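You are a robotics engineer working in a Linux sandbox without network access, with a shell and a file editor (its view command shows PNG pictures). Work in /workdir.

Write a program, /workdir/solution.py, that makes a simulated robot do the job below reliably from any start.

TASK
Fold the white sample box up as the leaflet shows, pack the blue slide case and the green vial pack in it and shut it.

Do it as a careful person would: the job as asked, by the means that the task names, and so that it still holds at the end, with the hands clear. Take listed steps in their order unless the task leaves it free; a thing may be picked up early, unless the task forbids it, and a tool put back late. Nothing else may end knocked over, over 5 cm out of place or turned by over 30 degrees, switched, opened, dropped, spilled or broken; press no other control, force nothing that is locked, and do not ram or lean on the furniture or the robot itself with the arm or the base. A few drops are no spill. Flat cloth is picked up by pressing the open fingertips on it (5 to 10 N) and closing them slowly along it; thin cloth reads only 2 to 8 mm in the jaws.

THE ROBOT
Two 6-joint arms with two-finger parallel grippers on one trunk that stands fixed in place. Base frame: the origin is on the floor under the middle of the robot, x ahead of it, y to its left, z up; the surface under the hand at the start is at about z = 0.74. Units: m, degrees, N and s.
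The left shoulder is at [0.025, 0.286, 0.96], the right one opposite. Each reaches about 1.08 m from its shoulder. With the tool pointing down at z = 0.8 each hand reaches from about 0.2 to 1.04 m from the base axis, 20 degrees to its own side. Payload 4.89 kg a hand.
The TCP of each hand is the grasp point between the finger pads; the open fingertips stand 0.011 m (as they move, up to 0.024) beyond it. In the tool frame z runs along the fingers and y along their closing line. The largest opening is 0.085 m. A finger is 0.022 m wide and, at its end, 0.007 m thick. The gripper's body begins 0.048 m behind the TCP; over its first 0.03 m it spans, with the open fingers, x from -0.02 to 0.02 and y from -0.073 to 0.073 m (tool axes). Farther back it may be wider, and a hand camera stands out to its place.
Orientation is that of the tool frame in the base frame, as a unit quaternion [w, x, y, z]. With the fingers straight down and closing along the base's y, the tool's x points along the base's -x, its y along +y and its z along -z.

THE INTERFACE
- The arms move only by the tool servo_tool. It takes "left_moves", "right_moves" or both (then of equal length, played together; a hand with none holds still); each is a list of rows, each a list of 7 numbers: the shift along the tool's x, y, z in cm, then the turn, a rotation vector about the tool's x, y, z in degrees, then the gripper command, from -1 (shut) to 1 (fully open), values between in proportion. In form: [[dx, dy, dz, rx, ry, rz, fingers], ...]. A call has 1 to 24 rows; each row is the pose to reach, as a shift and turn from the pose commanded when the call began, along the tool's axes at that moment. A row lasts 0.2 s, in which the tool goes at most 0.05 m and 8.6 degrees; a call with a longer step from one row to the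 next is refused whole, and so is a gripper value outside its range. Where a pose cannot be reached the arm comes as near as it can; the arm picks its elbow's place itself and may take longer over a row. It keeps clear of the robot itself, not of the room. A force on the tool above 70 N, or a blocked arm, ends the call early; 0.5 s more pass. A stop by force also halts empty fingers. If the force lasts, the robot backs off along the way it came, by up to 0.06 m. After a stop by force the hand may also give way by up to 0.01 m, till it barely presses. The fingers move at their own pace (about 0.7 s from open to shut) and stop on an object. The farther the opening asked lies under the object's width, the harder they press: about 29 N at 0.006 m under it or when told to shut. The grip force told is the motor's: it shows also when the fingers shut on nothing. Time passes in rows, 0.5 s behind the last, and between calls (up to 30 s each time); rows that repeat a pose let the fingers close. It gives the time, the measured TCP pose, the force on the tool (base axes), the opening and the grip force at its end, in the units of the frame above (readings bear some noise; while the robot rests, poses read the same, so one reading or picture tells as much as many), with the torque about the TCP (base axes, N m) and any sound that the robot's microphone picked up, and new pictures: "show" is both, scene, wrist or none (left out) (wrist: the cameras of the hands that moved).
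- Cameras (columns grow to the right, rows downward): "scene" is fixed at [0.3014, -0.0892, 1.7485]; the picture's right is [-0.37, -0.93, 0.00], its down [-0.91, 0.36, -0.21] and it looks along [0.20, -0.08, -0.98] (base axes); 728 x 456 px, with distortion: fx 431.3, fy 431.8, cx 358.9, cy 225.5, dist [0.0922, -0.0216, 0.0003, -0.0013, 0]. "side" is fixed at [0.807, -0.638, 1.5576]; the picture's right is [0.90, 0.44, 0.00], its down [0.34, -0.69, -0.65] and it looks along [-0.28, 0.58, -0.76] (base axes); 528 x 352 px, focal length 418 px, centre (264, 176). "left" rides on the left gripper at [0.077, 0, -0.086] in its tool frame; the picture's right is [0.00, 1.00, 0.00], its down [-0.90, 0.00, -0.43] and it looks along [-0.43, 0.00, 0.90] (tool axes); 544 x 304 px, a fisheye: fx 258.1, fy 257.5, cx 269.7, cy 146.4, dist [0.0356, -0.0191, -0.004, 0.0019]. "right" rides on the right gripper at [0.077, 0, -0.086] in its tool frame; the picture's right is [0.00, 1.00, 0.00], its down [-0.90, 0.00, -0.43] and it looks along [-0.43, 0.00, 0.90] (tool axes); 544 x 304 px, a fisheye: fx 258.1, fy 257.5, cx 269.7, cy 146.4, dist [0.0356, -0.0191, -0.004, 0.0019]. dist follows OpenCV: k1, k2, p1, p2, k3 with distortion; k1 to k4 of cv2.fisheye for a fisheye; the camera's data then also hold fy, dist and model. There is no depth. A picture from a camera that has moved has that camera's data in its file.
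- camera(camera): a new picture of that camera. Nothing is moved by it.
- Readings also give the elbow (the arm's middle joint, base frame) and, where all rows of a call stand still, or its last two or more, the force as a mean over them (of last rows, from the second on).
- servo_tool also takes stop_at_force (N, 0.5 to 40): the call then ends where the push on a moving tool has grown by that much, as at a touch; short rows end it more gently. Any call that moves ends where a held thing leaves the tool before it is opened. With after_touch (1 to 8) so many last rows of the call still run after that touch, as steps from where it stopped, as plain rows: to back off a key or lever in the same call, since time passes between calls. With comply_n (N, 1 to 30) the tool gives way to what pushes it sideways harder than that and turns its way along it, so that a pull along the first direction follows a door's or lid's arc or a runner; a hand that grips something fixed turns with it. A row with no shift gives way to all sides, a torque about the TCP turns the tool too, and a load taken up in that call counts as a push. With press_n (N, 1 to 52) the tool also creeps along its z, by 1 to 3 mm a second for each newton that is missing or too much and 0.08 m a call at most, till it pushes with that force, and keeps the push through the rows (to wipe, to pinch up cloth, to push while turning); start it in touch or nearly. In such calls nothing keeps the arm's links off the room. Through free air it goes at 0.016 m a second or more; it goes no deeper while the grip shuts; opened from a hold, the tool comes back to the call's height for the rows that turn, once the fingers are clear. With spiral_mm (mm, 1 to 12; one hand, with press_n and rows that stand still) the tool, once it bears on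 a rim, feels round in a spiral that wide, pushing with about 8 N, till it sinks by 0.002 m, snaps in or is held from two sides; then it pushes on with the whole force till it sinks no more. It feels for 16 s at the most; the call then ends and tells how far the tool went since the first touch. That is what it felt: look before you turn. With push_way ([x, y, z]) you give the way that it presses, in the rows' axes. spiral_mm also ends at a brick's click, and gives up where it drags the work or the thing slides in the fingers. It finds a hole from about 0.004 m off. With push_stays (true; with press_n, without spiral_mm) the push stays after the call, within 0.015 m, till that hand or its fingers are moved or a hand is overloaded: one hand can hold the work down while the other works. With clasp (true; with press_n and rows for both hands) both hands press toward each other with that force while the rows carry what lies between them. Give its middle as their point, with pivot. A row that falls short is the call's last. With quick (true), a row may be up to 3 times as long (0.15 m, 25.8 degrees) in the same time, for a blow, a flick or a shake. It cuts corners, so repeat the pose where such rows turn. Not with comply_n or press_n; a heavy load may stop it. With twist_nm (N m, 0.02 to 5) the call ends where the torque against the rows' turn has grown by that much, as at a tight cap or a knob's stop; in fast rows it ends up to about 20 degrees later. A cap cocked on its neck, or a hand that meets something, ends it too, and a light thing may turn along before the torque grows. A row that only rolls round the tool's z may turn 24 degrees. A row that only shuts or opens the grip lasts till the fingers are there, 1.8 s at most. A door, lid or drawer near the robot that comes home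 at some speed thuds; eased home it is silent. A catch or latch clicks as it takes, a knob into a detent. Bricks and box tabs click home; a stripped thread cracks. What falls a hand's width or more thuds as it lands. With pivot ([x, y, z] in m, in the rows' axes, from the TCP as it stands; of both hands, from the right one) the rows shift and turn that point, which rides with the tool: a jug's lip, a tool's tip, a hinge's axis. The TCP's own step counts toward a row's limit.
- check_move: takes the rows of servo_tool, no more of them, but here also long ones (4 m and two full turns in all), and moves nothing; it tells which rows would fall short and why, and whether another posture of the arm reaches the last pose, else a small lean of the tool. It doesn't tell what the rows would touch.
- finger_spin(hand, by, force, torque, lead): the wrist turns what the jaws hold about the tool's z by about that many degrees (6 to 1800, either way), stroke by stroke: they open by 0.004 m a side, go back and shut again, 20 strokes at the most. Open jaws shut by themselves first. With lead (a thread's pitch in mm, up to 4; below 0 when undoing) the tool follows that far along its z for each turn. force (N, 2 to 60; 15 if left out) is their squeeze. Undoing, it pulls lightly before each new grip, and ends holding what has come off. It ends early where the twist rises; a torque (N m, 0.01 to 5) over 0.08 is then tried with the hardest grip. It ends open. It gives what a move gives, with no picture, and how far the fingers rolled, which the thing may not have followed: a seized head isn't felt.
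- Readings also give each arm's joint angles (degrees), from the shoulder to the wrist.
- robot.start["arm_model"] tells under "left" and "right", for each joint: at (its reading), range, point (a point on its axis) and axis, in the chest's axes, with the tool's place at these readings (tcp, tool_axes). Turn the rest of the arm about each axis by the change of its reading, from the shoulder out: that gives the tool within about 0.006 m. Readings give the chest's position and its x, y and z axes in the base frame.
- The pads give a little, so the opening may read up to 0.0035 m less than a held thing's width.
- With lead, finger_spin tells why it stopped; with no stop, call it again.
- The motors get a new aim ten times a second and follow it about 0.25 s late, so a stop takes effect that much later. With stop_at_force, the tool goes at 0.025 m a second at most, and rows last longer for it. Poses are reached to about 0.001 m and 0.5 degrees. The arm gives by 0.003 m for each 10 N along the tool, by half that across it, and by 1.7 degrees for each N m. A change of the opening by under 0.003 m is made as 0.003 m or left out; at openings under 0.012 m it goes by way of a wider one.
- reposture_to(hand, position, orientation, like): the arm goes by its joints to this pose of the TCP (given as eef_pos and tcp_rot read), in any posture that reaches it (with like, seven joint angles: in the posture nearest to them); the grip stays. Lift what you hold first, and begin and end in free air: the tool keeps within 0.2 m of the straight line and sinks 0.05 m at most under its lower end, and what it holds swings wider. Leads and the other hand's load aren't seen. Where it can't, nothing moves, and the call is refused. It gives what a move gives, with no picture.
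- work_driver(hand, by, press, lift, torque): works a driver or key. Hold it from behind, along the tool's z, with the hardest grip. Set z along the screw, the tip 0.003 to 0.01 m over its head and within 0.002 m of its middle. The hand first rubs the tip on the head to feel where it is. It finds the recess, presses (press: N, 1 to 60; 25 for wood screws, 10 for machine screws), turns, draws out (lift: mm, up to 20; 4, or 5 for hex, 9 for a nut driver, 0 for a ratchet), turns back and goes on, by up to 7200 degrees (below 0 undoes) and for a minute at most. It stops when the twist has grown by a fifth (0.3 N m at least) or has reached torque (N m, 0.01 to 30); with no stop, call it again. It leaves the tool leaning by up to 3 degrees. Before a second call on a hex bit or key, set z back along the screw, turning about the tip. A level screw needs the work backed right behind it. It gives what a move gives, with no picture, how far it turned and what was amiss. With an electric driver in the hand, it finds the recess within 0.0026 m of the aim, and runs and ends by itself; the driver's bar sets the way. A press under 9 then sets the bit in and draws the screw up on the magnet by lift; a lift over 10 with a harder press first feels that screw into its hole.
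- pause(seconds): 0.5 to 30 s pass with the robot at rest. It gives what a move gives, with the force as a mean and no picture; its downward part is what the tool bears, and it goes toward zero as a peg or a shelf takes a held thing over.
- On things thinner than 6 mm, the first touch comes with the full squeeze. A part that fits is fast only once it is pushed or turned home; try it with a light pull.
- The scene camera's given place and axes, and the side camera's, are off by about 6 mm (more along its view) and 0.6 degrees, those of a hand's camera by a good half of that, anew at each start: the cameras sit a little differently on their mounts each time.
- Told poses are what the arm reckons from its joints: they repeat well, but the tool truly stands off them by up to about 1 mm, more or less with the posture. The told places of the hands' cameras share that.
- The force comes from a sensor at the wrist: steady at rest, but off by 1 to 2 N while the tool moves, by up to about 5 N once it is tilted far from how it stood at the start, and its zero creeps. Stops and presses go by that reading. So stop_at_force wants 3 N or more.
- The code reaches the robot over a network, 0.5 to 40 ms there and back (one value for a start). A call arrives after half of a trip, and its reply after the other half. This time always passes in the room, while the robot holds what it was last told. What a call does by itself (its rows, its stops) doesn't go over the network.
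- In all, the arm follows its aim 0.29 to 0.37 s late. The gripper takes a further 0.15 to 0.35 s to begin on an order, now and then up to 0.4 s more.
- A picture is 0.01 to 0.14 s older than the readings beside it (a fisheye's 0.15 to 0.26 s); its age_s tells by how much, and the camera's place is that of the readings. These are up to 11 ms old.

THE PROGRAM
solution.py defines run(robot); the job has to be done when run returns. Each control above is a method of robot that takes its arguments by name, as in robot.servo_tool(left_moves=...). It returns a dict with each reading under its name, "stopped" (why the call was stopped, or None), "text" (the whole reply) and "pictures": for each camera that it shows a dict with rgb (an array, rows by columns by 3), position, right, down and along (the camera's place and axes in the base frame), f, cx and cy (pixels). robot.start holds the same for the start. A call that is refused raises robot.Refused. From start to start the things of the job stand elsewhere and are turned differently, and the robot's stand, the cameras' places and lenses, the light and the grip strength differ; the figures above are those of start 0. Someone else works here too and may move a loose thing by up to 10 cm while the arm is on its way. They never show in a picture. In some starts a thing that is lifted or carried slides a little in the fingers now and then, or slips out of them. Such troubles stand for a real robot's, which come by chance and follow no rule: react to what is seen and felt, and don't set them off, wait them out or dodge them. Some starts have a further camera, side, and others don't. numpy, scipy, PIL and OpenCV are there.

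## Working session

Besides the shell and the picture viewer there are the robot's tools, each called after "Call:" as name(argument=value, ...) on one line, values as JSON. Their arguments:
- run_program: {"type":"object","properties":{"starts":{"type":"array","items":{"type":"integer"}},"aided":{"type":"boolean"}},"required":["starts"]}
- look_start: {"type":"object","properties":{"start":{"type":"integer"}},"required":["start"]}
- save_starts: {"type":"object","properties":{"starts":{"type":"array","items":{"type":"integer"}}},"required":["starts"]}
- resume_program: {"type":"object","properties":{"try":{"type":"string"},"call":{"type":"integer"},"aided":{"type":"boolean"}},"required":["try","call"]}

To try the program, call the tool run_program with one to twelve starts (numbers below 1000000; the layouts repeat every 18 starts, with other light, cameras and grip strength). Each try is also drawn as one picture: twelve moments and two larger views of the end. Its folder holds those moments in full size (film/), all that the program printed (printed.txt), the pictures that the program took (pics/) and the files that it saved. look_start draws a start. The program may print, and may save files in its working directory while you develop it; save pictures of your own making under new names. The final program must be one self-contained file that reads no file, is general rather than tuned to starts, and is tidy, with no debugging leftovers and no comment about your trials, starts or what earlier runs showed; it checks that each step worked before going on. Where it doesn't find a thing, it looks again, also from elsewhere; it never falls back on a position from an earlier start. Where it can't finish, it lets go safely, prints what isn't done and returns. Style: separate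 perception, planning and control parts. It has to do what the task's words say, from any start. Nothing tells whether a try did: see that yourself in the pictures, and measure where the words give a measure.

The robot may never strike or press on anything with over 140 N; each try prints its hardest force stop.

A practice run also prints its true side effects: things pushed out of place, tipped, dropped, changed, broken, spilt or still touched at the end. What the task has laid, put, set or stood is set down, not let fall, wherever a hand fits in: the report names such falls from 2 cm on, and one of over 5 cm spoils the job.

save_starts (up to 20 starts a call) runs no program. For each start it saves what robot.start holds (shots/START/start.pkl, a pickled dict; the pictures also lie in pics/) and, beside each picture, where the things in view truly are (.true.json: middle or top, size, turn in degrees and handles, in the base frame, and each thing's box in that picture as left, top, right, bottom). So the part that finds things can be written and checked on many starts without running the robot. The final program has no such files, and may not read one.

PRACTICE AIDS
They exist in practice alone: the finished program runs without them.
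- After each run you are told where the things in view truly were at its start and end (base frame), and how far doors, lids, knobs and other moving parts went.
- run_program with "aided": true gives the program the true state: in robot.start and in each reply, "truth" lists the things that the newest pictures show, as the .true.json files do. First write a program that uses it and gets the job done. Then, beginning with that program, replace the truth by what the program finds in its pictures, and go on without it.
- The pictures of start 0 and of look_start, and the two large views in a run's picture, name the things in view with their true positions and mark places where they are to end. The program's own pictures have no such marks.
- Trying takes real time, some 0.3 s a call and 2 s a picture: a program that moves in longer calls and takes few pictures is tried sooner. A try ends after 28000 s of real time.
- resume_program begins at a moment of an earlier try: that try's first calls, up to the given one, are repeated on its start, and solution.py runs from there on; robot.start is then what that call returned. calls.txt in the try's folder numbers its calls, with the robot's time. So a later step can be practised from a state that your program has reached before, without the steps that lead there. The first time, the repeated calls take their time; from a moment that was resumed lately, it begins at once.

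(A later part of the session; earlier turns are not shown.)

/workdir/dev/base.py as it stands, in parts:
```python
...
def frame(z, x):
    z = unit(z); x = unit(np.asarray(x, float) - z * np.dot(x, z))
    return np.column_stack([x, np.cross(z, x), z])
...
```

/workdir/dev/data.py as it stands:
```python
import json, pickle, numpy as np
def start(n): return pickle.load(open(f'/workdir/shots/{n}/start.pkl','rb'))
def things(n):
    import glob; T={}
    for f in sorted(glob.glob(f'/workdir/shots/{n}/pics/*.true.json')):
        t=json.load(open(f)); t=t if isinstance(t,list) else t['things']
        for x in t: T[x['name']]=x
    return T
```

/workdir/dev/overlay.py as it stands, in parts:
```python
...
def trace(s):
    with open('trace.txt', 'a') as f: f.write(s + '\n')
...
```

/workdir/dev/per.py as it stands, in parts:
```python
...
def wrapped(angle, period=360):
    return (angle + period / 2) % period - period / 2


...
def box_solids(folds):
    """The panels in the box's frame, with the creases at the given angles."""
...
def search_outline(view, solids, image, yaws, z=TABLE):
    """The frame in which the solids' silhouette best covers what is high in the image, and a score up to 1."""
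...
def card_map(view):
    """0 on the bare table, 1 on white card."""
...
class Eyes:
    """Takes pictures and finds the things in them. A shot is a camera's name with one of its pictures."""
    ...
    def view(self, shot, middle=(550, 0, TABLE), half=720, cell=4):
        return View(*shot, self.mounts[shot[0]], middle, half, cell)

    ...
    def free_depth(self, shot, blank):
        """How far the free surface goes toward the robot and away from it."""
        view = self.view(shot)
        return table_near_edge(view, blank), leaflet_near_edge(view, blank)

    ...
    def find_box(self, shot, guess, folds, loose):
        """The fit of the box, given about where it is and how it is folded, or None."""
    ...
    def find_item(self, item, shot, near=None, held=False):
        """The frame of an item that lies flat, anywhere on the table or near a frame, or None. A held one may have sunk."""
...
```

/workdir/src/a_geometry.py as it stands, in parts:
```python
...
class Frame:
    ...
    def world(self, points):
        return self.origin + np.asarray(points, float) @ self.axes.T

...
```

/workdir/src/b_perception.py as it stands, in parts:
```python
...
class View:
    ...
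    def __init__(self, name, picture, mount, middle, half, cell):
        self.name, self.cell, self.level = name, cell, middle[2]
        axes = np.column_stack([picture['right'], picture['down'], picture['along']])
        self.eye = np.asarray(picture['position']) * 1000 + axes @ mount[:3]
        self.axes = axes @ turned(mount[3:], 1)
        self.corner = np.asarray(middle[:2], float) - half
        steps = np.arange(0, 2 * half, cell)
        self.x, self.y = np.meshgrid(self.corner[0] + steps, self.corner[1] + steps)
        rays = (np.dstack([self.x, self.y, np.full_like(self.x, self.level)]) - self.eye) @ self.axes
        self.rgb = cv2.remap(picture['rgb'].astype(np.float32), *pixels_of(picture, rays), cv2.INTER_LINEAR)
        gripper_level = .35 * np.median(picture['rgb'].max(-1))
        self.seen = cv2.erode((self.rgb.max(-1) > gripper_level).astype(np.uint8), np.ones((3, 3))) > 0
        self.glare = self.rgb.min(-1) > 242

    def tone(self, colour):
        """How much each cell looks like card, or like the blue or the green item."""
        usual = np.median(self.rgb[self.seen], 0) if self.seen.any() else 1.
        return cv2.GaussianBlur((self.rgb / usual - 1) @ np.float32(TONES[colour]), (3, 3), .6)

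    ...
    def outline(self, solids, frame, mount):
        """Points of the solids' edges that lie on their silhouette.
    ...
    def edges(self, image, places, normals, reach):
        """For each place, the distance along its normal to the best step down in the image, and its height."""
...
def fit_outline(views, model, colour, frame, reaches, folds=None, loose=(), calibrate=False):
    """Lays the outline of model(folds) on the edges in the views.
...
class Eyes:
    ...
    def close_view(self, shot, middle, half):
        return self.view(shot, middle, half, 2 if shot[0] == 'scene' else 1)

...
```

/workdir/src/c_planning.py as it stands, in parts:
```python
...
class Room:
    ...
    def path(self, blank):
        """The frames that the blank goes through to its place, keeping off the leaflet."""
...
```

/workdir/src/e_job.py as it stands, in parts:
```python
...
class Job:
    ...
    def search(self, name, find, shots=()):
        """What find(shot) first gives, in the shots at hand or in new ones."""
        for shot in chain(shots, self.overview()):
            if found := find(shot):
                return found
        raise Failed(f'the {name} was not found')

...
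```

Call:
run_program(starts=[106,108], aided=true)

```text
start 106: the program ran to its end; ended at 644 s after 322 calls; force stops 0; side effects: none; picture: runs/065_start106/film.png
truly, at the start (base frame, m): white sample box middle [0.435, 0.02, 0.741], turned -179.0 degrees; blue slide case middle [0.359, 0.304, 0.749], turned -116.0 degrees; white sample box inside top [0.435, 0.018, 0.743], turned -179.0 degrees; green vial pack middle [0.33, -0.343, 0.749], turned -102.0 degrees; white sample box left lid wing middle [0.534, -0.167, 0.741], turned to 0.0 degrees (shut 90.0, open 0.0); white sample box left back ear middle [0.542, -0.073, 0.741], turned to 0.0 degrees (shut 90.0, open 0.0); white sample box lid middle [0.438, -0.166, 0.741], turned to 0.0 degrees (shut 90.0, open 0.0); box leaflet middle [0.799, 0.065, 0.873], turned -76.0 degrees; white sample box lid flap middle [0.44, -0.252, 0.741], turned to 0.0 degrees (shut 90.0, open 0.0); white sample box back wall middle [0.437, -0.076, 0.741], turned to -0.0 degrees (shut 90.0, open 0.0); white sample box left front ear middle [0.538, 0.119, 0.741], turned to -0.0 degrees (shut 90.0, open 0.0); white sample box left side middle [0.54, 0.022, 0.741], turned to -0.0 degrees (shut 90.0, open 0.0); white sample box inner wall middle [0.431, 0.17, 0.741], turned to 0.0 degrees (shut 90.0, open 0.0); white sample box right lid wing middle [0.343, -0.171, 0.741], turned to 0.0 degrees (shut 90.0, open 0.0); white sample box wall top middle [0.432, 0.143, 0.741], turned to -0.0 degrees (shut 90.0, open 0.0); white sample box front wall middle [0.433, 0.116, 0.741], turned to -0.0 degrees (shut 90.0, open 0.0)
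truly, at the end (base frame, m): white sample box middle [0.44, 0.023, 0.741], turned 180.0 degrees; blue slide case middle [0.405, 0.018, 0.752], turned -90.0 degrees; white sample box inside top [0.44, 0.022, 0.743], turned 180.0 degrees; green vial pack middle [0.468, 0.019, 0.752], turned -90.0 degrees
truly, parts that move: white sample box left lid wing turns from 90 (shut) to 0 (open) degrees: 0 at the start, 0 to 151 on the way, 87.8 at the end; white sample box left back ear turns from 90 (shut) to 0 (open) degrees: 0 at the start, -1.3 to 164.7 on the way, 89.4 at the end; white sample box lid turns from 90 (shut) to 0 (open) degrees: 0 at the start, -0.2 to 92.9 on the way, 92.9 at the end; white sample box lid flap turns from 90 (shut) to 0 (open) degrees: 0 at the start, -6.7 to 102.3 on the way, 86.7 at the end; white sample box back wall turns from 90 (shut) to 0 (open) degrees: -0 at the start, -0.7 to 90.7 on the way, 87.4 at the end; white sample box left front ear turns from 90 (shut) to 0 (open) degrees: -0 at the start, -1.3 to 154.1 on the way, 89.6 at the end; white sample box left side turns from 90 (shut) to 0 (open) degrees: -0 at the start, -0 to 134.9 on the way, 89.6 at the end; white sample box inner wall turns from 90 (shut) to 0 (open) degrees: 0 at the start, -1.2 to 107.9 on the way, 85.9 at the end
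70s c38 == 0  box[0, -1],0
151s c81 == 1 Ls=78 Rs=76 box[-1, 0],1
187s c95 == 2 Ls=75 Lfe=89 Rfe=88 box[-1, 0],1
263s c137 == 3 fw=35 wt=23 box[0, 0],1
321s c170 == 4 Ls=90 Rfe=90 fw=90 wt=95 iw=85 box[0, 0],1
366s c189 == 5 Rs=90 Lbe=96 Rbe=94 box[0, -3],1
425s c222 == 6 bw=40 lid=9 box[0, -2],0
512s c256 == 7 wt=93 bw=37 Lw=88 flap=51 box[0, -3],1
590s c295 == 8 lid=13 box[-2, -1],0
644s c322 == 9  box[-1, -2],0
644s c322 DONE  box[-1, -2],0

start 108: the program ran to its end; ended at 770 s after 386 calls; force stops 0; side effects: none; picture: runs/065_start108/film.png
truly, at the start (base frame, m): white sample box middle [0.448, -0.075, 0.741], turned -95.0 degrees; blue slide case middle [0.475, 0.128, 0.749], turned 173.0 degrees; white sample box inside top [0.45, -0.075, 0.743], turned -95.0 degrees; green vial pack middle [0.47, -0.373, 0.749], turned -134.0 degrees; white sample box left back ear middle [0.553, 0.021, 0.741], turned to 0.0 degrees (shut 90.0, open 0.0); white sample box left side middle [0.458, 0.03, 0.741], turned to -0.0 degrees (shut 90.0, open 0.0); white sample box left lid wing middle [0.646, 0.002, 0.741], turned to 0.0 degrees (shut 90.0, open 0.0); white sample box left front ear middle [0.361, 0.039, 0.741], turned to -0.0 degrees (shut 90.0, open 0.0); white sample box back wall middle [0.544, -0.084, 0.741], turned to -0.0 degrees (shut 90.0, open 0.0); white sample box lid middle [0.634, -0.092, 0.741], turned to -0.0 degrees (shut 90.0, open 0.0); white sample box right back ear middle [0.533, -0.189, 0.741], turned to 0.0 degrees (shut 90.0, open 0.0); white sample box right side middle [0.438, -0.18, 0.741], turned to -0.0 degrees (shut 90.0, open 0.0); white sample box front wall middle [0.353, -0.066, 0.741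], turned to -0.0 degrees (shut 90.0, open 0.0); white sample box right lid wing middle [0.628, -0.187, 0.741], turned to 0.0 degrees (shut 90.0, open 0.0); white sample box lid flap middle [0.719, -0.1, 0.741], turned to 0.0 degrees (shut 90.0, open 0.0); white sample box wall top middle [0.326, -0.063, 0.741], turned to -0.0 degrees (shut 90.0, open 0.0)
truly, at the end (base frame, m): white sample box middle [0.553, 0.02, 0.741], turned -178.0 degrees; blue slide case middle [0.519, 0.019, 0.752], turned 92.0 degrees; white sample box inside top [0.553, 0.018, 0.743], turned -178.0 degrees; green vial pack middle [0.581, 0.016, 0.752], turned -89.0 degrees
truly, parts that move: white sample box left back ear turns from 90 (shut) to 0 (open) degrees: 0 at the start, -0.3 to 163.9 on the way, 89.4 at the end; white sample box left side turns from 90 (shut) to 0 (open) degrees: -0 at the start, -0 to 134.2 on the way, 89.6 at the end; white sample box left lid wing turns from 90 (shut) to 0 (open) degrees: 0 at the start, 0 to 151 on the way, 87.8 at the end; white sample box left front ear turns from 90 (shut) to 0 (open) degrees: -0 at the start, -0.2 to 154.8 on the way, 89.6 at the end; white sample box back wall turns from 90 (shut) to 0 (open) degrees: -0 at the start, -0.7 to 90.7 on the way, 87.4 at the end; white sample box lid turns from 90 (shut) to 0 (open) degrees: -0 at the start, -0.2 to 92.9 on the way, 92.9 at the end; white sample box right back ear turns from 90 (shut) to 0 (open) degrees: 0 at the start, -0.2 to 163.9 on the way, 89.4 at the end; white sample box right side turns from 90 (shut) to 0 (open) degrees: -0 at the start, -0.1 to 133.1 on the way, 89.6 at the end
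119s c64 == 0  box[-1, 0],-0
198s c105 == 1 Ls=78 Rs=77 box[-1, -1],-0
233s c119 == 2 Ls=75 Rs=75 Lfe=90 Rfe=88 box[-1, -1],-0
271s c141 == 3 fw=40 wt=8 iw=10 box[-1, -1],-0
391s c206 == 4 Ls=90 Rs=90 Rfe=90 fw=90 wt=95 iw=85 box[-1, -1],-0
438s c225 == 5 Lbe=95 Rbe=95 box[-1, 1],-0
496s c259 == 6 wt=93 bw=39 lid=11 box[0, 0],-0
585s c293 == 7 bw=36 Lw=88 flap=50 box[0, 0],-0
642s c321 !! the green vial pack was not gripped lid=14 Rw=90 box[-1, -1],-0
713s c359 == 8  box[-1, -1],-0
770s c386 == 9  box[-2, 0],0
770s c386 DONE  box[-2, 0],0
```

Call:
save_starts(starts=[1000,1001,1002,1003,1004,1005,1006,1007,1008,1009,1010,1011,1012,1013,1014,1015,1016,1017,1018,1019])

```text
shots/1000: start.pkl, pics/000_scene.true.json, pics/000_right.true.json, pics/000_left.true.json, pics/000_side.true.json
shots/1001: start.pkl, pics/000_scene.true.json, pics/000_right.true.json, pics/000_left.true.json, pics/000_side.true.json
shots/1002: start.pkl, pics/000_scene.true.json, pics/000_right.true.json, pics/000_left.true.json, pics/000_side.true.json
shots/1003: start.pkl, pics/000_scene.true.json, pics/000_right.true.json, pics/000_left.true.json, pics/000_side.true.json
shots/1004: start.pkl, pics/000_scene.true.json, pics/000_right.true.json, pics/000_left.true.json, pics/000_side.true.json
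shots/1005: start.pkl, pics/000_scene.true.json, pics/000_right.true.json, pics/000_left.true.json, pics/000_side.true.json
shots/1006: start.pkl, pics/000_scene.true.json, pics/000_right.true.json, pics/000_left.true.json, pics/000_side.true.json
shots/1007: start.pkl, pics/000_scene.true.json, pics/000_right.true.json, pics/000_left.true.json, pics/000_side.true.json
shots/1008: start.pkl, pics/000_scene.true.json, pics/000_right.true.json, pics/000_left.true.json, pics/000_side.true.json
shots/1009: start.pkl, pics/000_scene.true.json, pics/000_right.true.json, pics/000_left.true.json, pics/000_side.true.json
shots/1010: start.pkl, pics/000_scene.true.json, pics/000_right.true.json, pics/000_left.true.json, pics/000_side.true.json
shots/1011: start.pkl, pics/000_scene.true.json, pics/000_right.true.json, pics/000_left.true.json, pics/000_side.true.json
shots/1012: start.pkl, pics/000_scene.true.json, pics/000_right.true.json, pics/000_left.true.json, pics/000_side.true.json
shots/1013: start.pkl, pics/000_scene.true.json, pics/000_right.true.json, pics/000_left.true.json, pics/000_side.true.json
shots/1014: start.pkl, pics/000_scene.true.json, pics/000_right.true.json, pics/000_left.true.json, pics/000_side.true.json
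shots/1015: start.pkl, pics/000_scene.true.json, pics/000_right.true.json, pics/000_left.true.json, pics/000_side.true.json
shots/1016: start.pkl, pics/000_scene.true.json, pics/000_right.true.json, pics/000_left.true.json, pics/000_side.true.json
shots/1017: start.pkl, pics/000_scene.true.json, pics/000_right.true.json, pics/000_left.true.json, pics/000_side.true.json
shots/1018: start.pkl, pics/000_scene.true.json, pics/000_right.true.json, pics/000_left.true.json, pics/000_side.true.json
shots/1019: start.pkl, pics/000_scene.true.json, pics/000_right.true.json, pics/000_left.true.json, pics/000_side.true.json
```

```bash
cd /workdir; awk '/== 3/{f=1} /== 4/{f=0} f' runs/065_start106/trace.txt | sed 's/Ls=.*Rfe=[0-9]*//' | cut -c1-120; awk '/== 8/{f=1} /== 9/{f=0} f' runs/065_start106/trace.txt | grep -E "^  "
```

```text
== 3 raise the front wall
c96 190s l [-70.6, 35.0, 169.6] F[0.0, 0.6, 0.1] w0 
  box left share 0.94 err [-0.3, 0.3],-0.7 at 439,19,-90 Ls 77/75.3 Rs 77/74.8 fw -2/-0.0
c98 194s l [-190.2, -0.1, 109.8] F[0.1, 0.7, 0.0] w0 
c99 195s l [-191.3, -0.4, 3.6] F[0.1, -0.0, 0.0] w0 
c100 197s l [-191.3, -0.6, 0.8] F[-0.4, 0.3, 0.2] w0  STOP stopped in row 7 (left hand): the force on the tool changed 
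c101 199s l [-185.4, 0.4, 0.4] F[-1.8, 0.1, 2.3] w0 
c102 200s l [-183.2, 0.1, 0.4] F[-6.3, -1.8, 3.5] w0 
c103 201s l [-183.2, 0.1, 0.5] F[-11.5, -1.8, 4.2] w0 
c104 202s l [-183.0, 0.5, 2.2] F[-10.7, -0.4, 0.3] w0 
c105 203s l [-182.5, 0.3, 8.0] F[-12.0, 0.7, 0.5] w0  fw=3 wt=2
c106 204s l [-181.2, 0.2, 15.4] F[-14.5, 0.6, 1.8] w0  fw=3 wt=6 iw=6
c107 206s l [-178.3, 0.3, 22.5] F[-14.1, 1.4, 2.7] w0  wt=12 iw=11
c108 207s l [-174.5, 0.1, 29.4] F[-12.1, -0.6, 3.9] w0  wt=18 iw=15
c109 208s l [-168.8, 0.4, 36.0] F[-11.1, -0.8, 6.1] w0  wt=29 iw=15
c111 211s l [-172.8, 0.5, 35.3] F[-2.9, 0.1, 0.4] w0  fw=5 wt=24 iw=8
c112 213s l [-194.0, -0.1, 6.0] F[1.9, -0.7, 1.3] w0  wt=12
c113 218s l [-83.7, 0.6, 84.8] F[-0.1, 0.0, 0.2] w0  wt=15
c115 223s l [-192.6, 0.0, 130.2] F[0.1, 0.5, -0.1] w0  wt=15
c116 226s l [-69.6, 35.8, 169.6] F[-0.3, 0.4, 0.5] w0  wt=15
  box left share 0.95 err [0.7, 0.6],-0.7 at 439,18,-90 Ls 77/75.3 Rs 77/74.7 fw -1/0.7
c118 230s l [-189.2, 0.5, 110.3] F[0.3, 0.5, 0.4] w0  wt=15
c119 232s l [-190.6, 0.4, 4.0] F[0.0, 0.0, 0.3] w0  wt=15
c120 234s l [-190.6, -0.3, 0.4] F[-0.4, 0.6, 0.3] w0  wt=15 STOP stopped in row 8 (left hand): the force on the tool cha
c121 236s l [-185.7, 0.5, 0.4] F[-1.4, -0.2, 2.2] w0  wt=15
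c122 237s l [-182.5, 0.4, 0.4] F[-5.6, 0.2, 2.1] w0  wt=15
c123 238s l [-182.3, 0.4, 0.5] F[-14.3, -0.2, 3.3] w0  wt=15
c124 239s l [-181.5, 0.4, 3.0] F[-10.2, 0.2, 2.2] w0  wt=17
c125 240s l [-179.2, 0.2, 9.2] F[-8.2, -0.2, 2.6] w0  wt=22 iw=3
c126 241s l [-176.2, 0.7, 15.3] F[-6.8, 2.1, 2.3] w0  wt=28 iw=6
c127 242s l [-171.6, 0.6, 21.3] F[-7.0, 0.4, 2.9] w0  wt=34 iw=8
c128 243s l [-166.6, 0.4, 26.7] F[-6.0, -0.0, 2.4] w0  wt=39 iw=11
c129 244s l [-160.5, 0.3, 29.8] F[-5.3, 1.6, 2.5] w0  wt=46 iw=12
c131 248s l [-170.7, 0.2, 35.1] F[-0.9, 0.5, -0.2] w0  fw=6 wt=32 iw=5
c132 251s l [-192.1, -0.2, 6.7] F[1.3, -0.7, 0.9] w0  wt=22
c133 256s l [-83.6, -1.0, 84.7] F[-0.9, -0.2, 1.4] w0  fw=68 wt=40 iw=8
c135 260s l [-192.5, -0.9, 130.3] F[-0.2, 0.1, -0.1] w0  fw=35 wt=23
c136 263s l [-69.0, 33.4, 169.9] F[-0.6, 0.4, 0.1] w0  fw=35 wt=23
  box left share 0.90 err [0.1, 0.0],-0.6 at 438,19,-90 Ls 77/75.3 Rs 77/74.7 fw 41/34.6
  box left share 0.78 err [1.5, 1.4],-0.7 at 442,22,-90 bw 48/36.8
  tray blue None
  tray green None
  blue scene at 364,306,0,63 true [359.0, 304.0, 0.0] 64.0 tilt 0
  blue left at 361,304,0,63 true [359.0, 304.0, 0.0] 64.0 tilt 0
  blue left at 390,207,24,89 true [388.0, 204.0, 27.0] 90.0 tilt 0
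  box left share 0.76 err [1.1, 1.6],-0.2 at 442,22,-90 bw 49/36.8
  tray blue [-36. -46.] [ 42. -12.]
  tray green None
  green scene at 549,-382,0,77 true [552.0, -381.0, 0.0] 78.0 tilt 0
  green right at 552,-381,0,77 true [552.0, -381.0, 0.0] 78.0 tilt 0
  green right at 612,24,24,90 true [611.0, 22.0, 25.0] 90.0 tilt 0
  box left share 0.76 err [1.6, 1.4],-0.2 at 442,22,-90 bw 49/36.8
  tray blue [-36. -48.] [ 42. -14.]
  tray green [-44.   2.] [48. 48.]
```

```bash
cd /workdir; awk '/== 4/{f=1} /== 5/{f=0} f' runs/065_start108/trace.txt | sed 's/Lfe=[0-9]* Rfe=[0-9]*//' | cut -c1-150; awk '/== 8/{f=1} /== 9/{f=0} f' runs/065_start108/trace.txt | grep -E "^  "
```

```text
== 4 roll the inner wall in and click its tabs home
c142 273s r [22.8, -3.6, 78.2] F[0.6, -1.1, -1.0] w0 Ls=75 Rs=75  fw=40 wt=8 iw=10
c143 276s l [-69.5, 35.6, 169.0] F[0.4, -0.6, 1.0] w0 Ls=75 Rs=75  fw=40 wt=8 iw=10
  box left share 0.81 err [0.5, 0.7],0.1 at 544,11,-89 fw 41/39.5 Ls 76/74.7 Rs 77/75.0
c145 278s r [20.6, -87.9, 75.2] F[0.6, -1.0, -0.6] w50 Ls=75 Rs=75  fw=40 wt=8 iw=10
c146 279s r [20.3, -88.2, 16.2] F[0.9, -1.1, 0.2] w50 Ls=75 Rs=75  fw=40 wt=8 iw=10
c147 281s r [21.0, -84.5, 16.1] F[0.1, -1.3, -0.8] w30 Ls=75 Rs=75  fw=40 wt=8 iw=10
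c148 282s r [20.7, -81.5, 15.5] F[0.4, -1.4, -0.3] w12 Ls=75 Rs=76  fw=39 wt=8 iw=10
c149 284s r [20.8, -81.0, 16.1] F[0.3, -1.5, -0.6] w3 Ls=75 Rs=90  fw=39 wt=8 iw=10
c150 286s r [20.7, -80.6, 15.6] F[2.0, -4.3, 14.9] w3 Ls=75 Rs=90  fw=39 wt=8 iw=10
c151 289s l [-71.9, -30.1, 64.3] F[-0.3, -3.6, -1.9] w48 Ls=75 Rs=90  fw=91 wt=16 iw=17
c152 291s l [-60.7, -29.8, 60.1] F[-1.3, -2.7, 0.6] w49 Ls=75 Rs=90  fw=91 wt=26 iw=23
c153 292s l [-57.8, -29.7, 49.1] F[-1.6, -0.7, 1.5] w53 Ls=77 Rs=90  fw=91 wt=42 iw=24
c154 293s l [-56.6, -29.9, 40.8] F[0.2, -1.3, 3.7] w51 Ls=81 Rs=90  fw=91 wt=56 iw=24
c155 295s l [-55.9, -29.8, 35.7] F[3.2, -3.0, 3.3] w47 Ls=86 Rs=90  fw=90 wt=69 iw=25
c156 297s l [-56.3, -29.8, 29.1] F[1.6, -0.6, 1.5] w40 Ls=91 Rs=90  fw=90 wt=92 iw=20 STOP stopped in row 4 (left hand): the held thing left the tool;
c157 298s l [-57.0, -29.7, 26.7] F[1.9, -1.5, 2.8] w40 Ls=90 Rs=90  fw=90 wt=96 iw=21
c158 300s l [-57.3, -28.9, 22.4] F[1.8, -0.4, 0.2] w34 Ls=90 Rs=90  fw=90 wt=98 iw=34 STOP stopped in row 6 (left hand): the held thing left the tool;
c159 301s l [-57.0, -29.3, 22.6] F[1.4, 0.9, 1.5] w34 Ls=90 Rs=90  fw=90 wt=98 iw=35 STOP stopped in row 1 (left hand): the held thing left the tool; 
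c160 302s l [-58.1, -29.7, 21.8] F[2.2, 0.9, 4.6] w34 Ls=90 Rs=90  fw=90 wt=98 iw=37
c161 304s l [-61.7, -29.7, 15.0] F[-2.2, -0.1, 3.9] w32 Ls=90 Rs=90  fw=90 wt=98 iw=53
c162 306s l [-63.7, -30.1, 14.6] F[3.5, -0.9, 2.0] w26 Ls=90 Rs=90  fw=90 wt=97 iw=60
c163 307s l [-65.7, -30.6, 15.9] F[6.3, -1.0, -0.2] w20 Ls=89 Rs=90  fw=89 wt=90 iw=72
c164 309s l [-67.3, -30.9, 16.3] F[6.0, -0.8, -1.6] w18 Ls=89 Rs=90  fw=89 wt=81 iw=86
c165 311s r [21.0, -80.9, 9.7] F[0.2, -1.2, -0.1] w30 Ls=88 Rs=88  fw=89 wt=80 iw=88
c166 312s r [21.0, -81.0, 84.9] F[0.2, -1.2, -1.0] w30 Ls=88 Rs=88  fw=89 wt=80 iw=88
c167 314s r [-69.7, 60.3, 61.2] F[-0.1, -0.3, -0.6] w0 Ls=88 Rs=88  fw=89 wt=79 iw=90
c168 317s r [-70.0, 60.3, 53.5] F[-0.0, -1.3, 0.9] w0 Ls=88 Rs=88  fw=89 wt=76 iw=93 STOP stopped in row 10 (right hand): the force on the tool change
c169 319s r [-70.3, 60.5, 52.7] F[5.9, -13.5, 45.3] w0 Ls=88 Rs=88  fw=89 wt=75 iw=96
c170 322s l [-68.8, -29.4, 16.1] F[0.3, -0.3, 0.7] w16 Ls=88 Rs=88  fw=89 wt=75 iw=96
c171 323s r [-70.6, 59.4, 80.8] F[0.1, -0.8, -2.0] w0 Ls=88 Rs=88  fw=89 wt=74 iw=97
c172 327s r [150.5, -0.2, 170.1] F[-0.6, -0.5, -0.5] w0 Ls=88 Rs=88  fw=89 wt=74 iw=97
c173 330s l [-68.9, -30.2, 29.7] F[0.7, -0.1, -0.3] w85 Ls=88 Rs=88  fw=89 wt=74 iw=97
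c174 332s l [-68.5, -29.8, 129.9] F[0.7, -0.5, -0.9] w85 Ls=88 Rs=88  fw=89 wt=74 iw=97
c175 333s l [-70.3, 35.0, 169.5] F[0.3, -1.3, -0.3] w0 Ls=88 Rs=88  fw=89 wt=74 iw=97
  box left share 0.78 err [0.1, 0.3],0.3 at 547,13,-89 fw 90/89.0 Ls 89/88.3 Rs 89/88.3
c177 338s r [19.7, -87.5, 75.2] F[0.5, -1.0, -0.9] w50 Ls=88 Rs=88  fw=89 wt=74 iw=97
c178 339s r [19.4, -87.1, 15.7] F[0.4, -1.2, 0.1] w50 Ls=88 Rs=88  fw=89 wt=74 iw=97
c179 340s r [20.5, -84.8, 16.4] F[0.4, -1.4, -0.5] w30 Ls=88 Rs=88  fw=89 wt=74 iw=97
c180 341s r [19.8, -80.7, 15.9] F[1.1, -1.6, -0.6] w12 Ls=88 Rs=88  fw=89 wt=74 iw=97
c181 343s r [19.9, -80.7, 16.1] F[1.2, -1.5, -0.6] w3 Ls=81 Rs=90  fw=52 wt=55 iw=55
c182 344s r [19.8, -80.6, 15.9] F[2.1, -4.4, 14.6] w3 Ls=81 Rs=90  fw=52 wt=55 iw=55
c183 348s l [-72.1, -30.1, 65.4] F[-0.9, -1.2, 0.5] w49 Ls=81 Rs=90  fw=70 wt=54 iw=51
c184 350s l [-61.0, -29.9, 60.7] F[-0.6, -3.0, 0.4] w51 Ls=82 Rs=90  fw=86 wt=48 iw=49
c185 352s l [-58.2, -30.3, 47.7] F[-0.7, -3.2, -0.3] w52 Ls=81 Rs=90  fw=80 wt=46 iw=48
c186 353s l [-57.9, -30.4, 39.3] F[0.1, -1.5, -0.5] w50 Ls=81 Rs=90  fw=80 wt=45 iw=53
c187 355s l [-57.6, -29.9, 33.4] F[1.9, -2.3, 1.5] w46 Ls=84 Rs=90  fw=80 wt=49 iw=61
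c188 356s l [-57.4, -30.6, 26.8] F[0.7, -1.2, 1.2] w40 Ls=88 Rs=90  fw=83 wt=59 iw=67 STOP stopped in row 4 (left hand): the held thing left the tool;
c189 357s l [-57.1, -30.3, 26.4] F[-0.4, -2.9, 0.4] w40 Ls=88 Rs=90  fw=83 wt=60 iw=66
c190 360s l [-58.2, -29.9, 20.0] F[1.7, -0.8, 1.6] w32 Ls=88 Rs=90  fw=87 wt=70 iw=72
c191 363s l [-60.9, -30.1, 14.4] F[-2.0, -2.1, 2.8] w32 Ls=88 Rs=90  fw=90 wt=76 iw=77
c192 364s l [-63.7, -30.1, 15.0] F[0.2, 0.2, 0.0] w23 Ls=88 Rs=89  fw=91 wt=78 iw=84
c193 366s l [-66.1, -30.4, 15.8] F[2.4, -2.0, -0.7] w15 Ls=88 Rs=90  fw=89 wt=75 iw=96
c194 368s l [-68.9, -30.0, 16.2] F[-0.5, -0.1, 0.1] w10 Ls=88 Rs=90  fw=90 wt=73 iw=108
c195 370s r [20.1, -81.1, 9.9] F[0.4, -0.9, -0.4] w30 Ls=88 Rs=89  fw=90 wt=73 iw=108
c196 372s r [20.3, -81.6, 85.0] F[0.4, -1.5, -0.7] w30 Ls=88 Rs=89  fw=90 wt=73 iw=108
c197 374s r [-70.5, 60.5, 62.5] F[-0.1, 0.3, -0.2] w0 Ls=88 Rs=89  fw=90 wt=73 iw=108
c198 376s r [-70.6, 60.4, 55.5] F[0.1, -0.2, 1.1] w0 Ls=88 Rs=89  fw=90 wt=73 iw=107 STOP stopped in row 9 (right hand): the force on the tool changed
c199 378s r [-70.7, 60.9, 52.3] F[4.3, -10.4, 40.7] w0 Ls=89 Rs=89  fw=90 wt=89 iw=91 HEARD: click, click
c200 380s l [-68.6, -30.9, 16.5] F[1.0, -0.4, 0.7] w16 Ls=90 Rs=90  fw=90 wt=96 iw=85
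c201 381s r [-70.6, 60.2, 81.5] F[-0.1, -1.0, -1.8] w0 Ls=90 Rs=90  fw=90 wt=95 iw=85
c202 385s r [149.7, 0.7, 170.1] F[-0.3, -0.3, -0.4] w0 Ls=90 Rs=90  fw=90 wt=95 iw=85
c203 388s l [-68.9, -30.1, 17.6] F[1.0, -0.3, -0.2] w30 Ls=90 Rs=90  fw=90 wt=95 iw=85
c204 389s l [-68.7, -29.9, 118.1] F[1.0, -0.2, 0.0] w30 Ls=90 Rs=90  fw=90 wt=95 iw=85
c205 391s l [-70.2, 35.0, 169.4] F[0.4, -0.6, -0.3] w0 Ls=90 Rs=90  fw=90 wt=95 iw=85
  box left share 0.73 err [0.7, 0.8],0.2 at 550,13,-88 fw 90/89.5 Ls 89/89.9 Rs 90/89.9
  box left share 0.66 err [1.0, 0.7],0.1 at 553,18,-88 bw 48/
  tray blue None
  tray green None
  blue scene at 477,292,0,174 true [477.0, 290.0, 0.0] 174.0 tilt 0
  blue left at 478,290,0,174 true [477.0, 290.0, 0.0] 174.0 tilt 0
  blue left at 504,199,25,92 true [504.0, 203.0, 27.0] 92.0 tilt 0
  box left share 0.69 err [1.2, 0.9],0.3 at 553,17,-88 bw 48/36.5
  tray blue [-41. -47.] [ 38. -11.]
  tray green None
  green scene at 406,-383,0,46 true [404.0, -381.0, 0.0] 45.0 tilt 0
  green right at 404,-380,0,46 true [404.0, -381.0, 0.0] 45.0 tilt 0
  !! the green vial pack was not gripped
  box scene share 0.91  at 554,18,-88 bw 48/
  box left share 0.70 err [1.1, 0.9],0.1 at 553,18,-88 bw 49/
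  tray blue [-41. -47.] [ 38. -11.]
  tray green None
  green scene at 428,-452,0,47 true [426.0, -450.0, 0.0] 46.0 tilt 0
  green right at 426,-449,0,46 true [426.0, -450.0, 0.0] 46.0 tilt 0
  green right at 383,14,27,92 true [384.0, 12.0, 28.0] 91.0 tilt 0
  box left share 0.73 err [0.9, 0.7],0.3 at 553,18,-88 bw 48/36.5
  tray blue [-41. -48.] [ 39. -12.]
  tray green [-43.   2.] [49. 49.]
```

```bash
cd /workdir; for d in runs/05[0-9]_* runs/065_*; do [ -f $d/trace.txt ] || continue; python3 - $d <<'EOF'
import sys,re
d=sys.argv[1]; t=open(d+'/trace.txt').read()
parts=re.split(r'^== (\d) .*\n',t,flags=re.M); S={int(parts[i]):parts[i+1] for i in range(1,len(parts),2)}
if 3 not in S or 4 not in S: sys.exit()
def ang(l): return ' '.join(re.findall(r'(?:fw|wt|iw)=-?\d+',l))
L=[l for l in S[3].splitlines() if l.startswith('c')]
k=[i for i,l in enumerate(L) if re.search(r' l \[-19[0-9]\.\d, -?\d\.\d, [4-8]\.\d\]',l) and ang(l)]
i=k[0]
M=[l for l in S[4].splitlines() if re.search(r' l \[-6[6-9]\.\d, -[23]\d\.\d, 1[4-7]\.\d\]',l) and re.search(r' w(\d+)',l)]
w=[re.search(r' w(\d+)',l).group(1) for l in M]
print(d[5:], 'held:',ang(L[i-2]),'| rest:',ang(L[i]),'| n3',len(L),'n4',S[4].count('\nc'),'w',w[:3], ang(M[min(1,len(M)-1)]))
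EOF
done
```

```text
050_start20 held: wt=18 iw=28 | rest: wt=4 iw=11 | n3 19 n4 32 w ['15', '9', '16'] fw=91 wt=58 iw=122
050_start22 held: wt=22 iw=22 | rest: wt=7 iw=8 | n3 18 n4 31 w ['9', '16', '30'] fw=90 wt=96 iw=85
050_start24 held: wt=22 iw=24 | rest: wt=8 iw=9 | n3 18 n4 30 w ['13', '16', '30'] fw=90 wt=96 iw=85
050_start25 held: wt=22 iw=24 | rest: wt=8 iw=9 | n3 18 n4 29 w ['9', '16', '30'] fw=90 wt=96 iw=85
051_start27 held: wt=19 iw=26 | rest: wt=6 iw=10 | n3 17 n4 30 w ['17', '16', '30'] fw=90 wt=96 iw=85
051_start28 held: wt=24 iw=22 | rest: wt=9 iw=8 | n3 18 n4 30 w ['9', '16', '30'] fw=90 wt=96 iw=85
051_start29 held: wt=18 iw=28 | rest: wt=5 iw=11 | n3 18 n4 31 w ['13', '13', '9'] fw=90 wt=50 iw=122
051_start30 held: wt=22 iw=23 | rest: wt=7 iw=8 | n3 18 n4 30 w ['9', '16', '30'] fw=90 wt=96 iw=85
058_start16 held: wt=25 iw=20 | rest: wt=9 iw=7 | n3 18 n4 30 w ['16', '9', '16'] fw=90 wt=71 iw=109
058_start32 held: wt=21 iw=25 | rest: wt=7 iw=9 | n3 18 n4 29 w ['9', '16', '30'] fw=90 wt=96 iw=85
059_start18 held: wt=19 iw=27 | rest: wt=6 iw=10 | n3 18 n4 29 w ['9', '16', '30'] fw=90 wt=96 iw=85
059_start19 held: wt=18 iw=28 | rest: wt=5 iw=11 | n3 18 n4 30 w ['14', '9', '16'] fw=90 wt=71 iw=109
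059_start26 held: wt=20 iw=25 | rest: wt=6 iw=9 | n3 18 n4 30 w ['17', '9', '16'] fw=90 wt=72 iw=108
059_start33 held: wt=21 iw=24 | rest: wt=7 iw=8 | n3 18 n4 29 w ['9', '16', '30'] fw=90 wt=96 iw=85
059_start35 held: wt=18 iw=28 | rest: wt=5 iw=11 | n3 17 n4 32 w ['16', '9', '16'] fw=90 wt=71 iw=109
065_start106 held: wt=29 iw=15 | rest: wt=12 | n3 35 n4 30 w ['9', '16', '30'] fw=90 wt=96 iw=85
065_start108 held: wt=21 iw=24 | rest: wt=6 iw=8 | n3 18 n4 61 w ['18', '16', '15'] fw=89 wt=75 iw=96
```

```bash
cd /workdir; for d in runs/058_* runs/059_* runs/065_*; do python3 - $d <<'EOF'
import sys,re
d=sys.argv[1]; t=open(d+'/trace.txt').read()
parts=re.split(r'^== (\d) .*\n',t,flags=re.M); S={int(parts[i]):parts[i+1] for i in range(1,len(parts),2)}
print(d[5:], ' | '.join(f"{k}: "+' '.join(x[1:] if x[0]=='0' else x for x in re.findall(r'box \w+ (?:share )?([\d.]+|None)',S[k])) for k in range(4,10)), re.findall(r'bw \d+/[\d.]* lid.*',S[9]))
EOF
done; cat dev/t1.py | head -40
```

```text
058_start16 4: .84 .82 | 5: .96 .91 .89 .91 | 6: .91 .83 | 7: .90 .90 .84 .88 | 8: .83 .88 .86 .87 .86 | 9: .84 ['bw 47/38.6 lid 3/13.1']
058_start32 4: .85 .93 | 5: .92 .91 .90 .90 | 6: .92 .79 | 7: .87 .87 .86 .85 | 8: .79 .83 .83 | 9: .83 ['bw 49/ lid 2/13.3']
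059_start18 4: .93 .96 | 5: .93 .87 .87 .90 | 6: .90 .81 | 7: .88 .89 .83 .82 | 8: .80 .83 .82 | 9: .81 ['bw 54/38.9 lid -5/13.6']
059_start19 4: .87 .95 | 5: .96 .85 .88 .79 | 6: .91 .80 | 7: .87 .91 .85 .86 | 8: .73 .78 .74 | 9: .74 ['bw 58/38.2 lid -10/13.7']
059_start26 4: .81 .93 | 5: .95 .90 .89 .90 | 6: .92 .79 | 7: .81 .89 .85 .88 | 8: .76 .82 .76 | 9: .76 ['bw 49/38.6 lid 1/13.6']
059_start33 4: .90 .93 | 5: .95 .90 .91 .89 | 6: .92 .84 | 7: .89 .90 .86 .86 | 8: .72 .82 .82 | 9: .80 ['bw 50/ lid -1/13.6']
059_start35 4: .85 .92 | 5: .95 .91 .91 .87 | 6: .92 .82 | 7: .88 .89 .83 .86 | 8: .79 .81 .81 | 9: .82 ['bw 51/36.6 lid -4/13.6']
065_start106 4: .80 .94 | 5: .90 .88 .86 .88 | 6: .89 .82 | 7: .88 .92 .82 .81 | 8: .78 .76 .76 | 9: .72 ['bw 53/36.8 lid -7/12.7']
065_start108 4: .81 .78 .73 | 5: .94 .88 .89 .89 | 6: .90 .81 | 7: .86 .88 .83 .87 | 8: .66 .69 .91 .70 .73 | 9: .71 ['bw 49/36.5 lid -1/13.6']
import sys, time; sys.path.insert(0,'/workdir/dev')
import data, per as S, numpy as np
for n in range(int(sys.argv[1]), int(sys.argv[2])):
    st=data.start(n); T=data.things(n); E=S.Eyes(None); shot=('scene',st['pictures']['scene'])
    t0=time.time(); v=E.view(shot); fr,score=S.search_outline(v,S.box_solids({}),S.card_map(v),range(-180,180,5))
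    f=E.find_box(shot,fr,{},()); b=T['white sample box']
    err=None if f is None else (round(f.frame.x-b['centre'][0]*1000),round(f.frame.y-b['centre'][1]*1000),round(S.wrapped(f.frame.yaw-b['yaw']-90)),round(f.share,2))
    print(n,round(score,2),err,np.round(E.free_depth(shot,fr)).tolist(),[bool(E.find_item(i,shot)) for i in S.ITEMS],round(time.time()-t0,1))
```

```bash
cd /workdir; cat src/a_*.py src/b_*.py > dev/per.py; cat dev/data.py; cat > dev/t4.py <<'EOF'
import sys, time; sys.path.insert(0,'/workdir/dev')
import data, per as S, numpy as np
from multiprocessing import Pool
def one(n):
    st=data.start(n); T=data.things(n); E=S.Eyes(None); shot=('scene',st['pictures']['scene'])
    v=E.view(shot); fr,score=S.search_outline(v,S.box_solids({}),S.card_map(v),range(-180,180,5))
    f=E.find_box(shot,fr,{},()); b=T['white sample box']
    err=None if f is None else (round(f.frame.x-b['centre'][0]*1000),round(f.frame.y-b['centre'][1]*1000),round(S.wrapped(f.frame.yaw-b['yaw']-90)),round(float(f.share),2))
    its=[]
    for i in S.ITEMS:
        g=E.find_item(i,shot); t=T.get(i.name)
        its.append(None if g is None else (round(np.hypot(g.x-t['centre'][0]*1000,g.y-t['centre'][1]*1000)) if t else 'ghost'))
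    return f"{n} L{n%18} {score:.2f} {err} {np.round(E.free_depth(shot,fr)).astype(int).tolist()} {its}"
if __name__=='__main__':
    with Pool(4) as p: print('\n'.join(p.map(one,range(int(sys.argv[1]), int(sys.argv[2])))))
EOF
python3 dev/t4.py 1000 1020
```

```text
import json, pickle, numpy as np
def start(n): return pickle.load(open(f'/workdir/shots/{n}/start.pkl','rb'))
def things(n):
    import glob; T={}
    for f in sorted(glob.glob(f'/workdir/shots/{n}/pics/*.true.json')):
        t=json.load(open(f)); t=t if isinstance(t,list) else t['things']
        for x in t: T[x['name']]=x
    return T
1000 L10 0.86 (-10, 1, 1, 1.0) [274, 770] [13, 7]
1001 L11 0.81 (6, 5, 1, 0.94) [290, 798] [10, 6]
1002 L12 0.89 (7, -1, 0, 1.0) [294, 786] [5, 10]
1003 L13 0.92 (2, 1, 0, 0.96) [390, 846] [5, 4]
1004 L14 0.82 (-1, 7, 1, 1.0) [242, 766] [6, 9]
1005 L15 0.85 (-13, 10, -1, 1.0) [274, 818] [16, 18]
1006 L16 0.93 (-8, 19, 0, 1.0) [230, 654] [23, 20]
1007 L17 0.94 (-11, -7, 0, 1.0) [330, 802] [15, 13]
1008 L0 0.92 (-22, -9, 0, 0.57) [278, 770] [19, 16]
1009 L1 0.83 (5, 8, 0, 0.78) [290, 834] [15, None]
1010 L2 0.80 (-2, -7, -1, 0.8) [286, 798] [3, 10]
1011 L3 0.85 (-2, 5, 0, 1.0) [286, 822] [7, 4]
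1012 L4 0.91 (7, -5, 0, 0.98) [390, 906] [7, 10]
1013 L5 0.91 (-8, -9, 0, 0.99) [282, 838] [10, 12]
1014 L6 0.88 (1, 1, -1, 1.0) [290, 774] [4, 4]
1015 L7 0.93 (5, 2, 0, 1.0) [342, 786] [7, 6]
1016 L8 0.94 (0, 10, 0, 1.0) [386, 854] [12, 9]
1017 L9 0.89 (0, -1, 0, 0.98) [334, 810] [None, 4]
1018 L10 0.88 (7, 0, 0, 1.0) [298, 794] [8, 6]
1019 L11 0.87 (3, 5, 1, 1.0) [298, 798] [6, 9]
```

```bash
cd /workdir; python3 - <<'EOF'
from PIL import Image
ims=[Image.open(f'shots/{n}/pics/000_scene.png').convert('RGB').resize((546,342)) for n in (1008,1009,1017,1006)]
W=Image.new('RGB',(1092,684))
for i,m in enumerate(ims): W.paste(m,((i%2)*546,(i//2)*342))
W.save('dev/v.png')
EOF
```

```text
(no output)
```

View /workdir/dev/v.png

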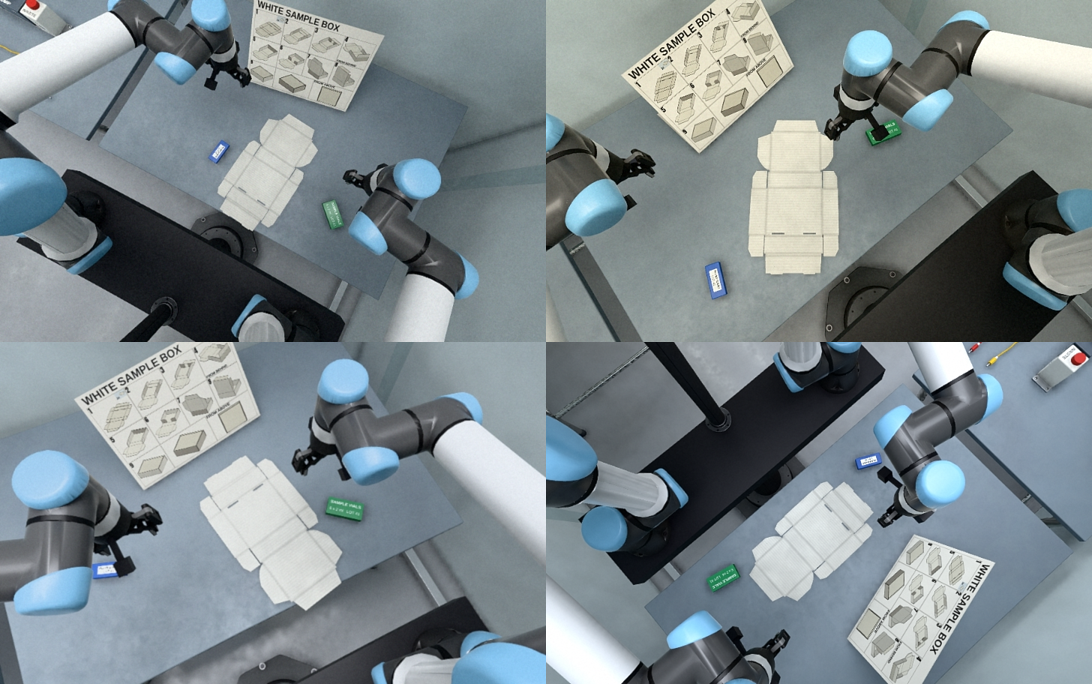

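```bash
cd /workdir; cat > dev/t5.py <<'EOF'
import sys; sys.path.insert(0,'/workdir/dev')
import data, per as S, numpy as np, cv2
from PIL import Image
out=[]
for n in map(int,sys.argv[1:]):
    st=data.start(n); T=data.things(n); E=S.Eyes(None); shot=('scene',st['pictures']['scene']); print(shot[1]['position'],shot[1]['f'],shot[1]['rgb'].shape)
    v=E.view(shot); fr,score=S.search_outline(v,S.box_solids({}),S.card_map(v),range(-180,180,5))
    fine=E.close_view(shot,fr.world(S.BLANK_MIDDLE),320)
    f=S.fit_outline([fine],S.box_solids,'card',fr,(16,8,3)); g=S.fit_outline([fine],S.box_solids,'card',fr,(30,16,8,4,3),calibrate=True)
    print(n,fr,f.frame,f.share,g.share,g.mounts, T['white sample box']['centre'])
    im=cv2.resize(fine.rgb.astype(np.uint8),None,fx=2,fy=2)
    _,pl,no=fine.outline(S.box_solids({}),f.frame,np.zeros(6)); o,h=fine.edges(fine.tone('card'),pl,no,4)
    print(np.percentile(h,[5,25,50,75,95]).round(2))
    for p,a,b in zip(pl,o,h): cv2.circle(im,tuple(np.round((p-fine.corner)).astype(int)),1,(0,255,0) if b>.15 and abs(a)<4 else (255,0,0),-1)
    t=cv2.resize(np.clip(fine.tone('card')*150+100,0,255).astype(np.uint8),None,fx=2,fy=2)
    out.append(np.hstack([im,np.dstack([t]*3)]))
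Image.fromarray(np.vstack(out)).save('dev/v.png')
EOF
python3 dev/t5.py 1008
```

```text
[ 0.3753 -0.1492  1.7585] 355.4 (456, 728, 3)
1008 Frame(x=np.float64(428.0), y=np.float64(-82.0), yaw=-5, z=740.0, slope=0.0) Frame(x=np.float64(426.0900858492435), y=np.float64(-84.29960428274713), yaw=np.float64(-5.1559508978928426), z=740.0, slope=0.0) 0.5707070707070707 1.0 {'scene': array([ 4.92227635e-05, -3.95660435e-02, -2.54984326e+01, -1.50381920e-01,
       -2.64166105e-01,  1.83055187e-02])} [0.448, -0.075, 0.741]
[0.   0.   0.   0.92 0.99]
```

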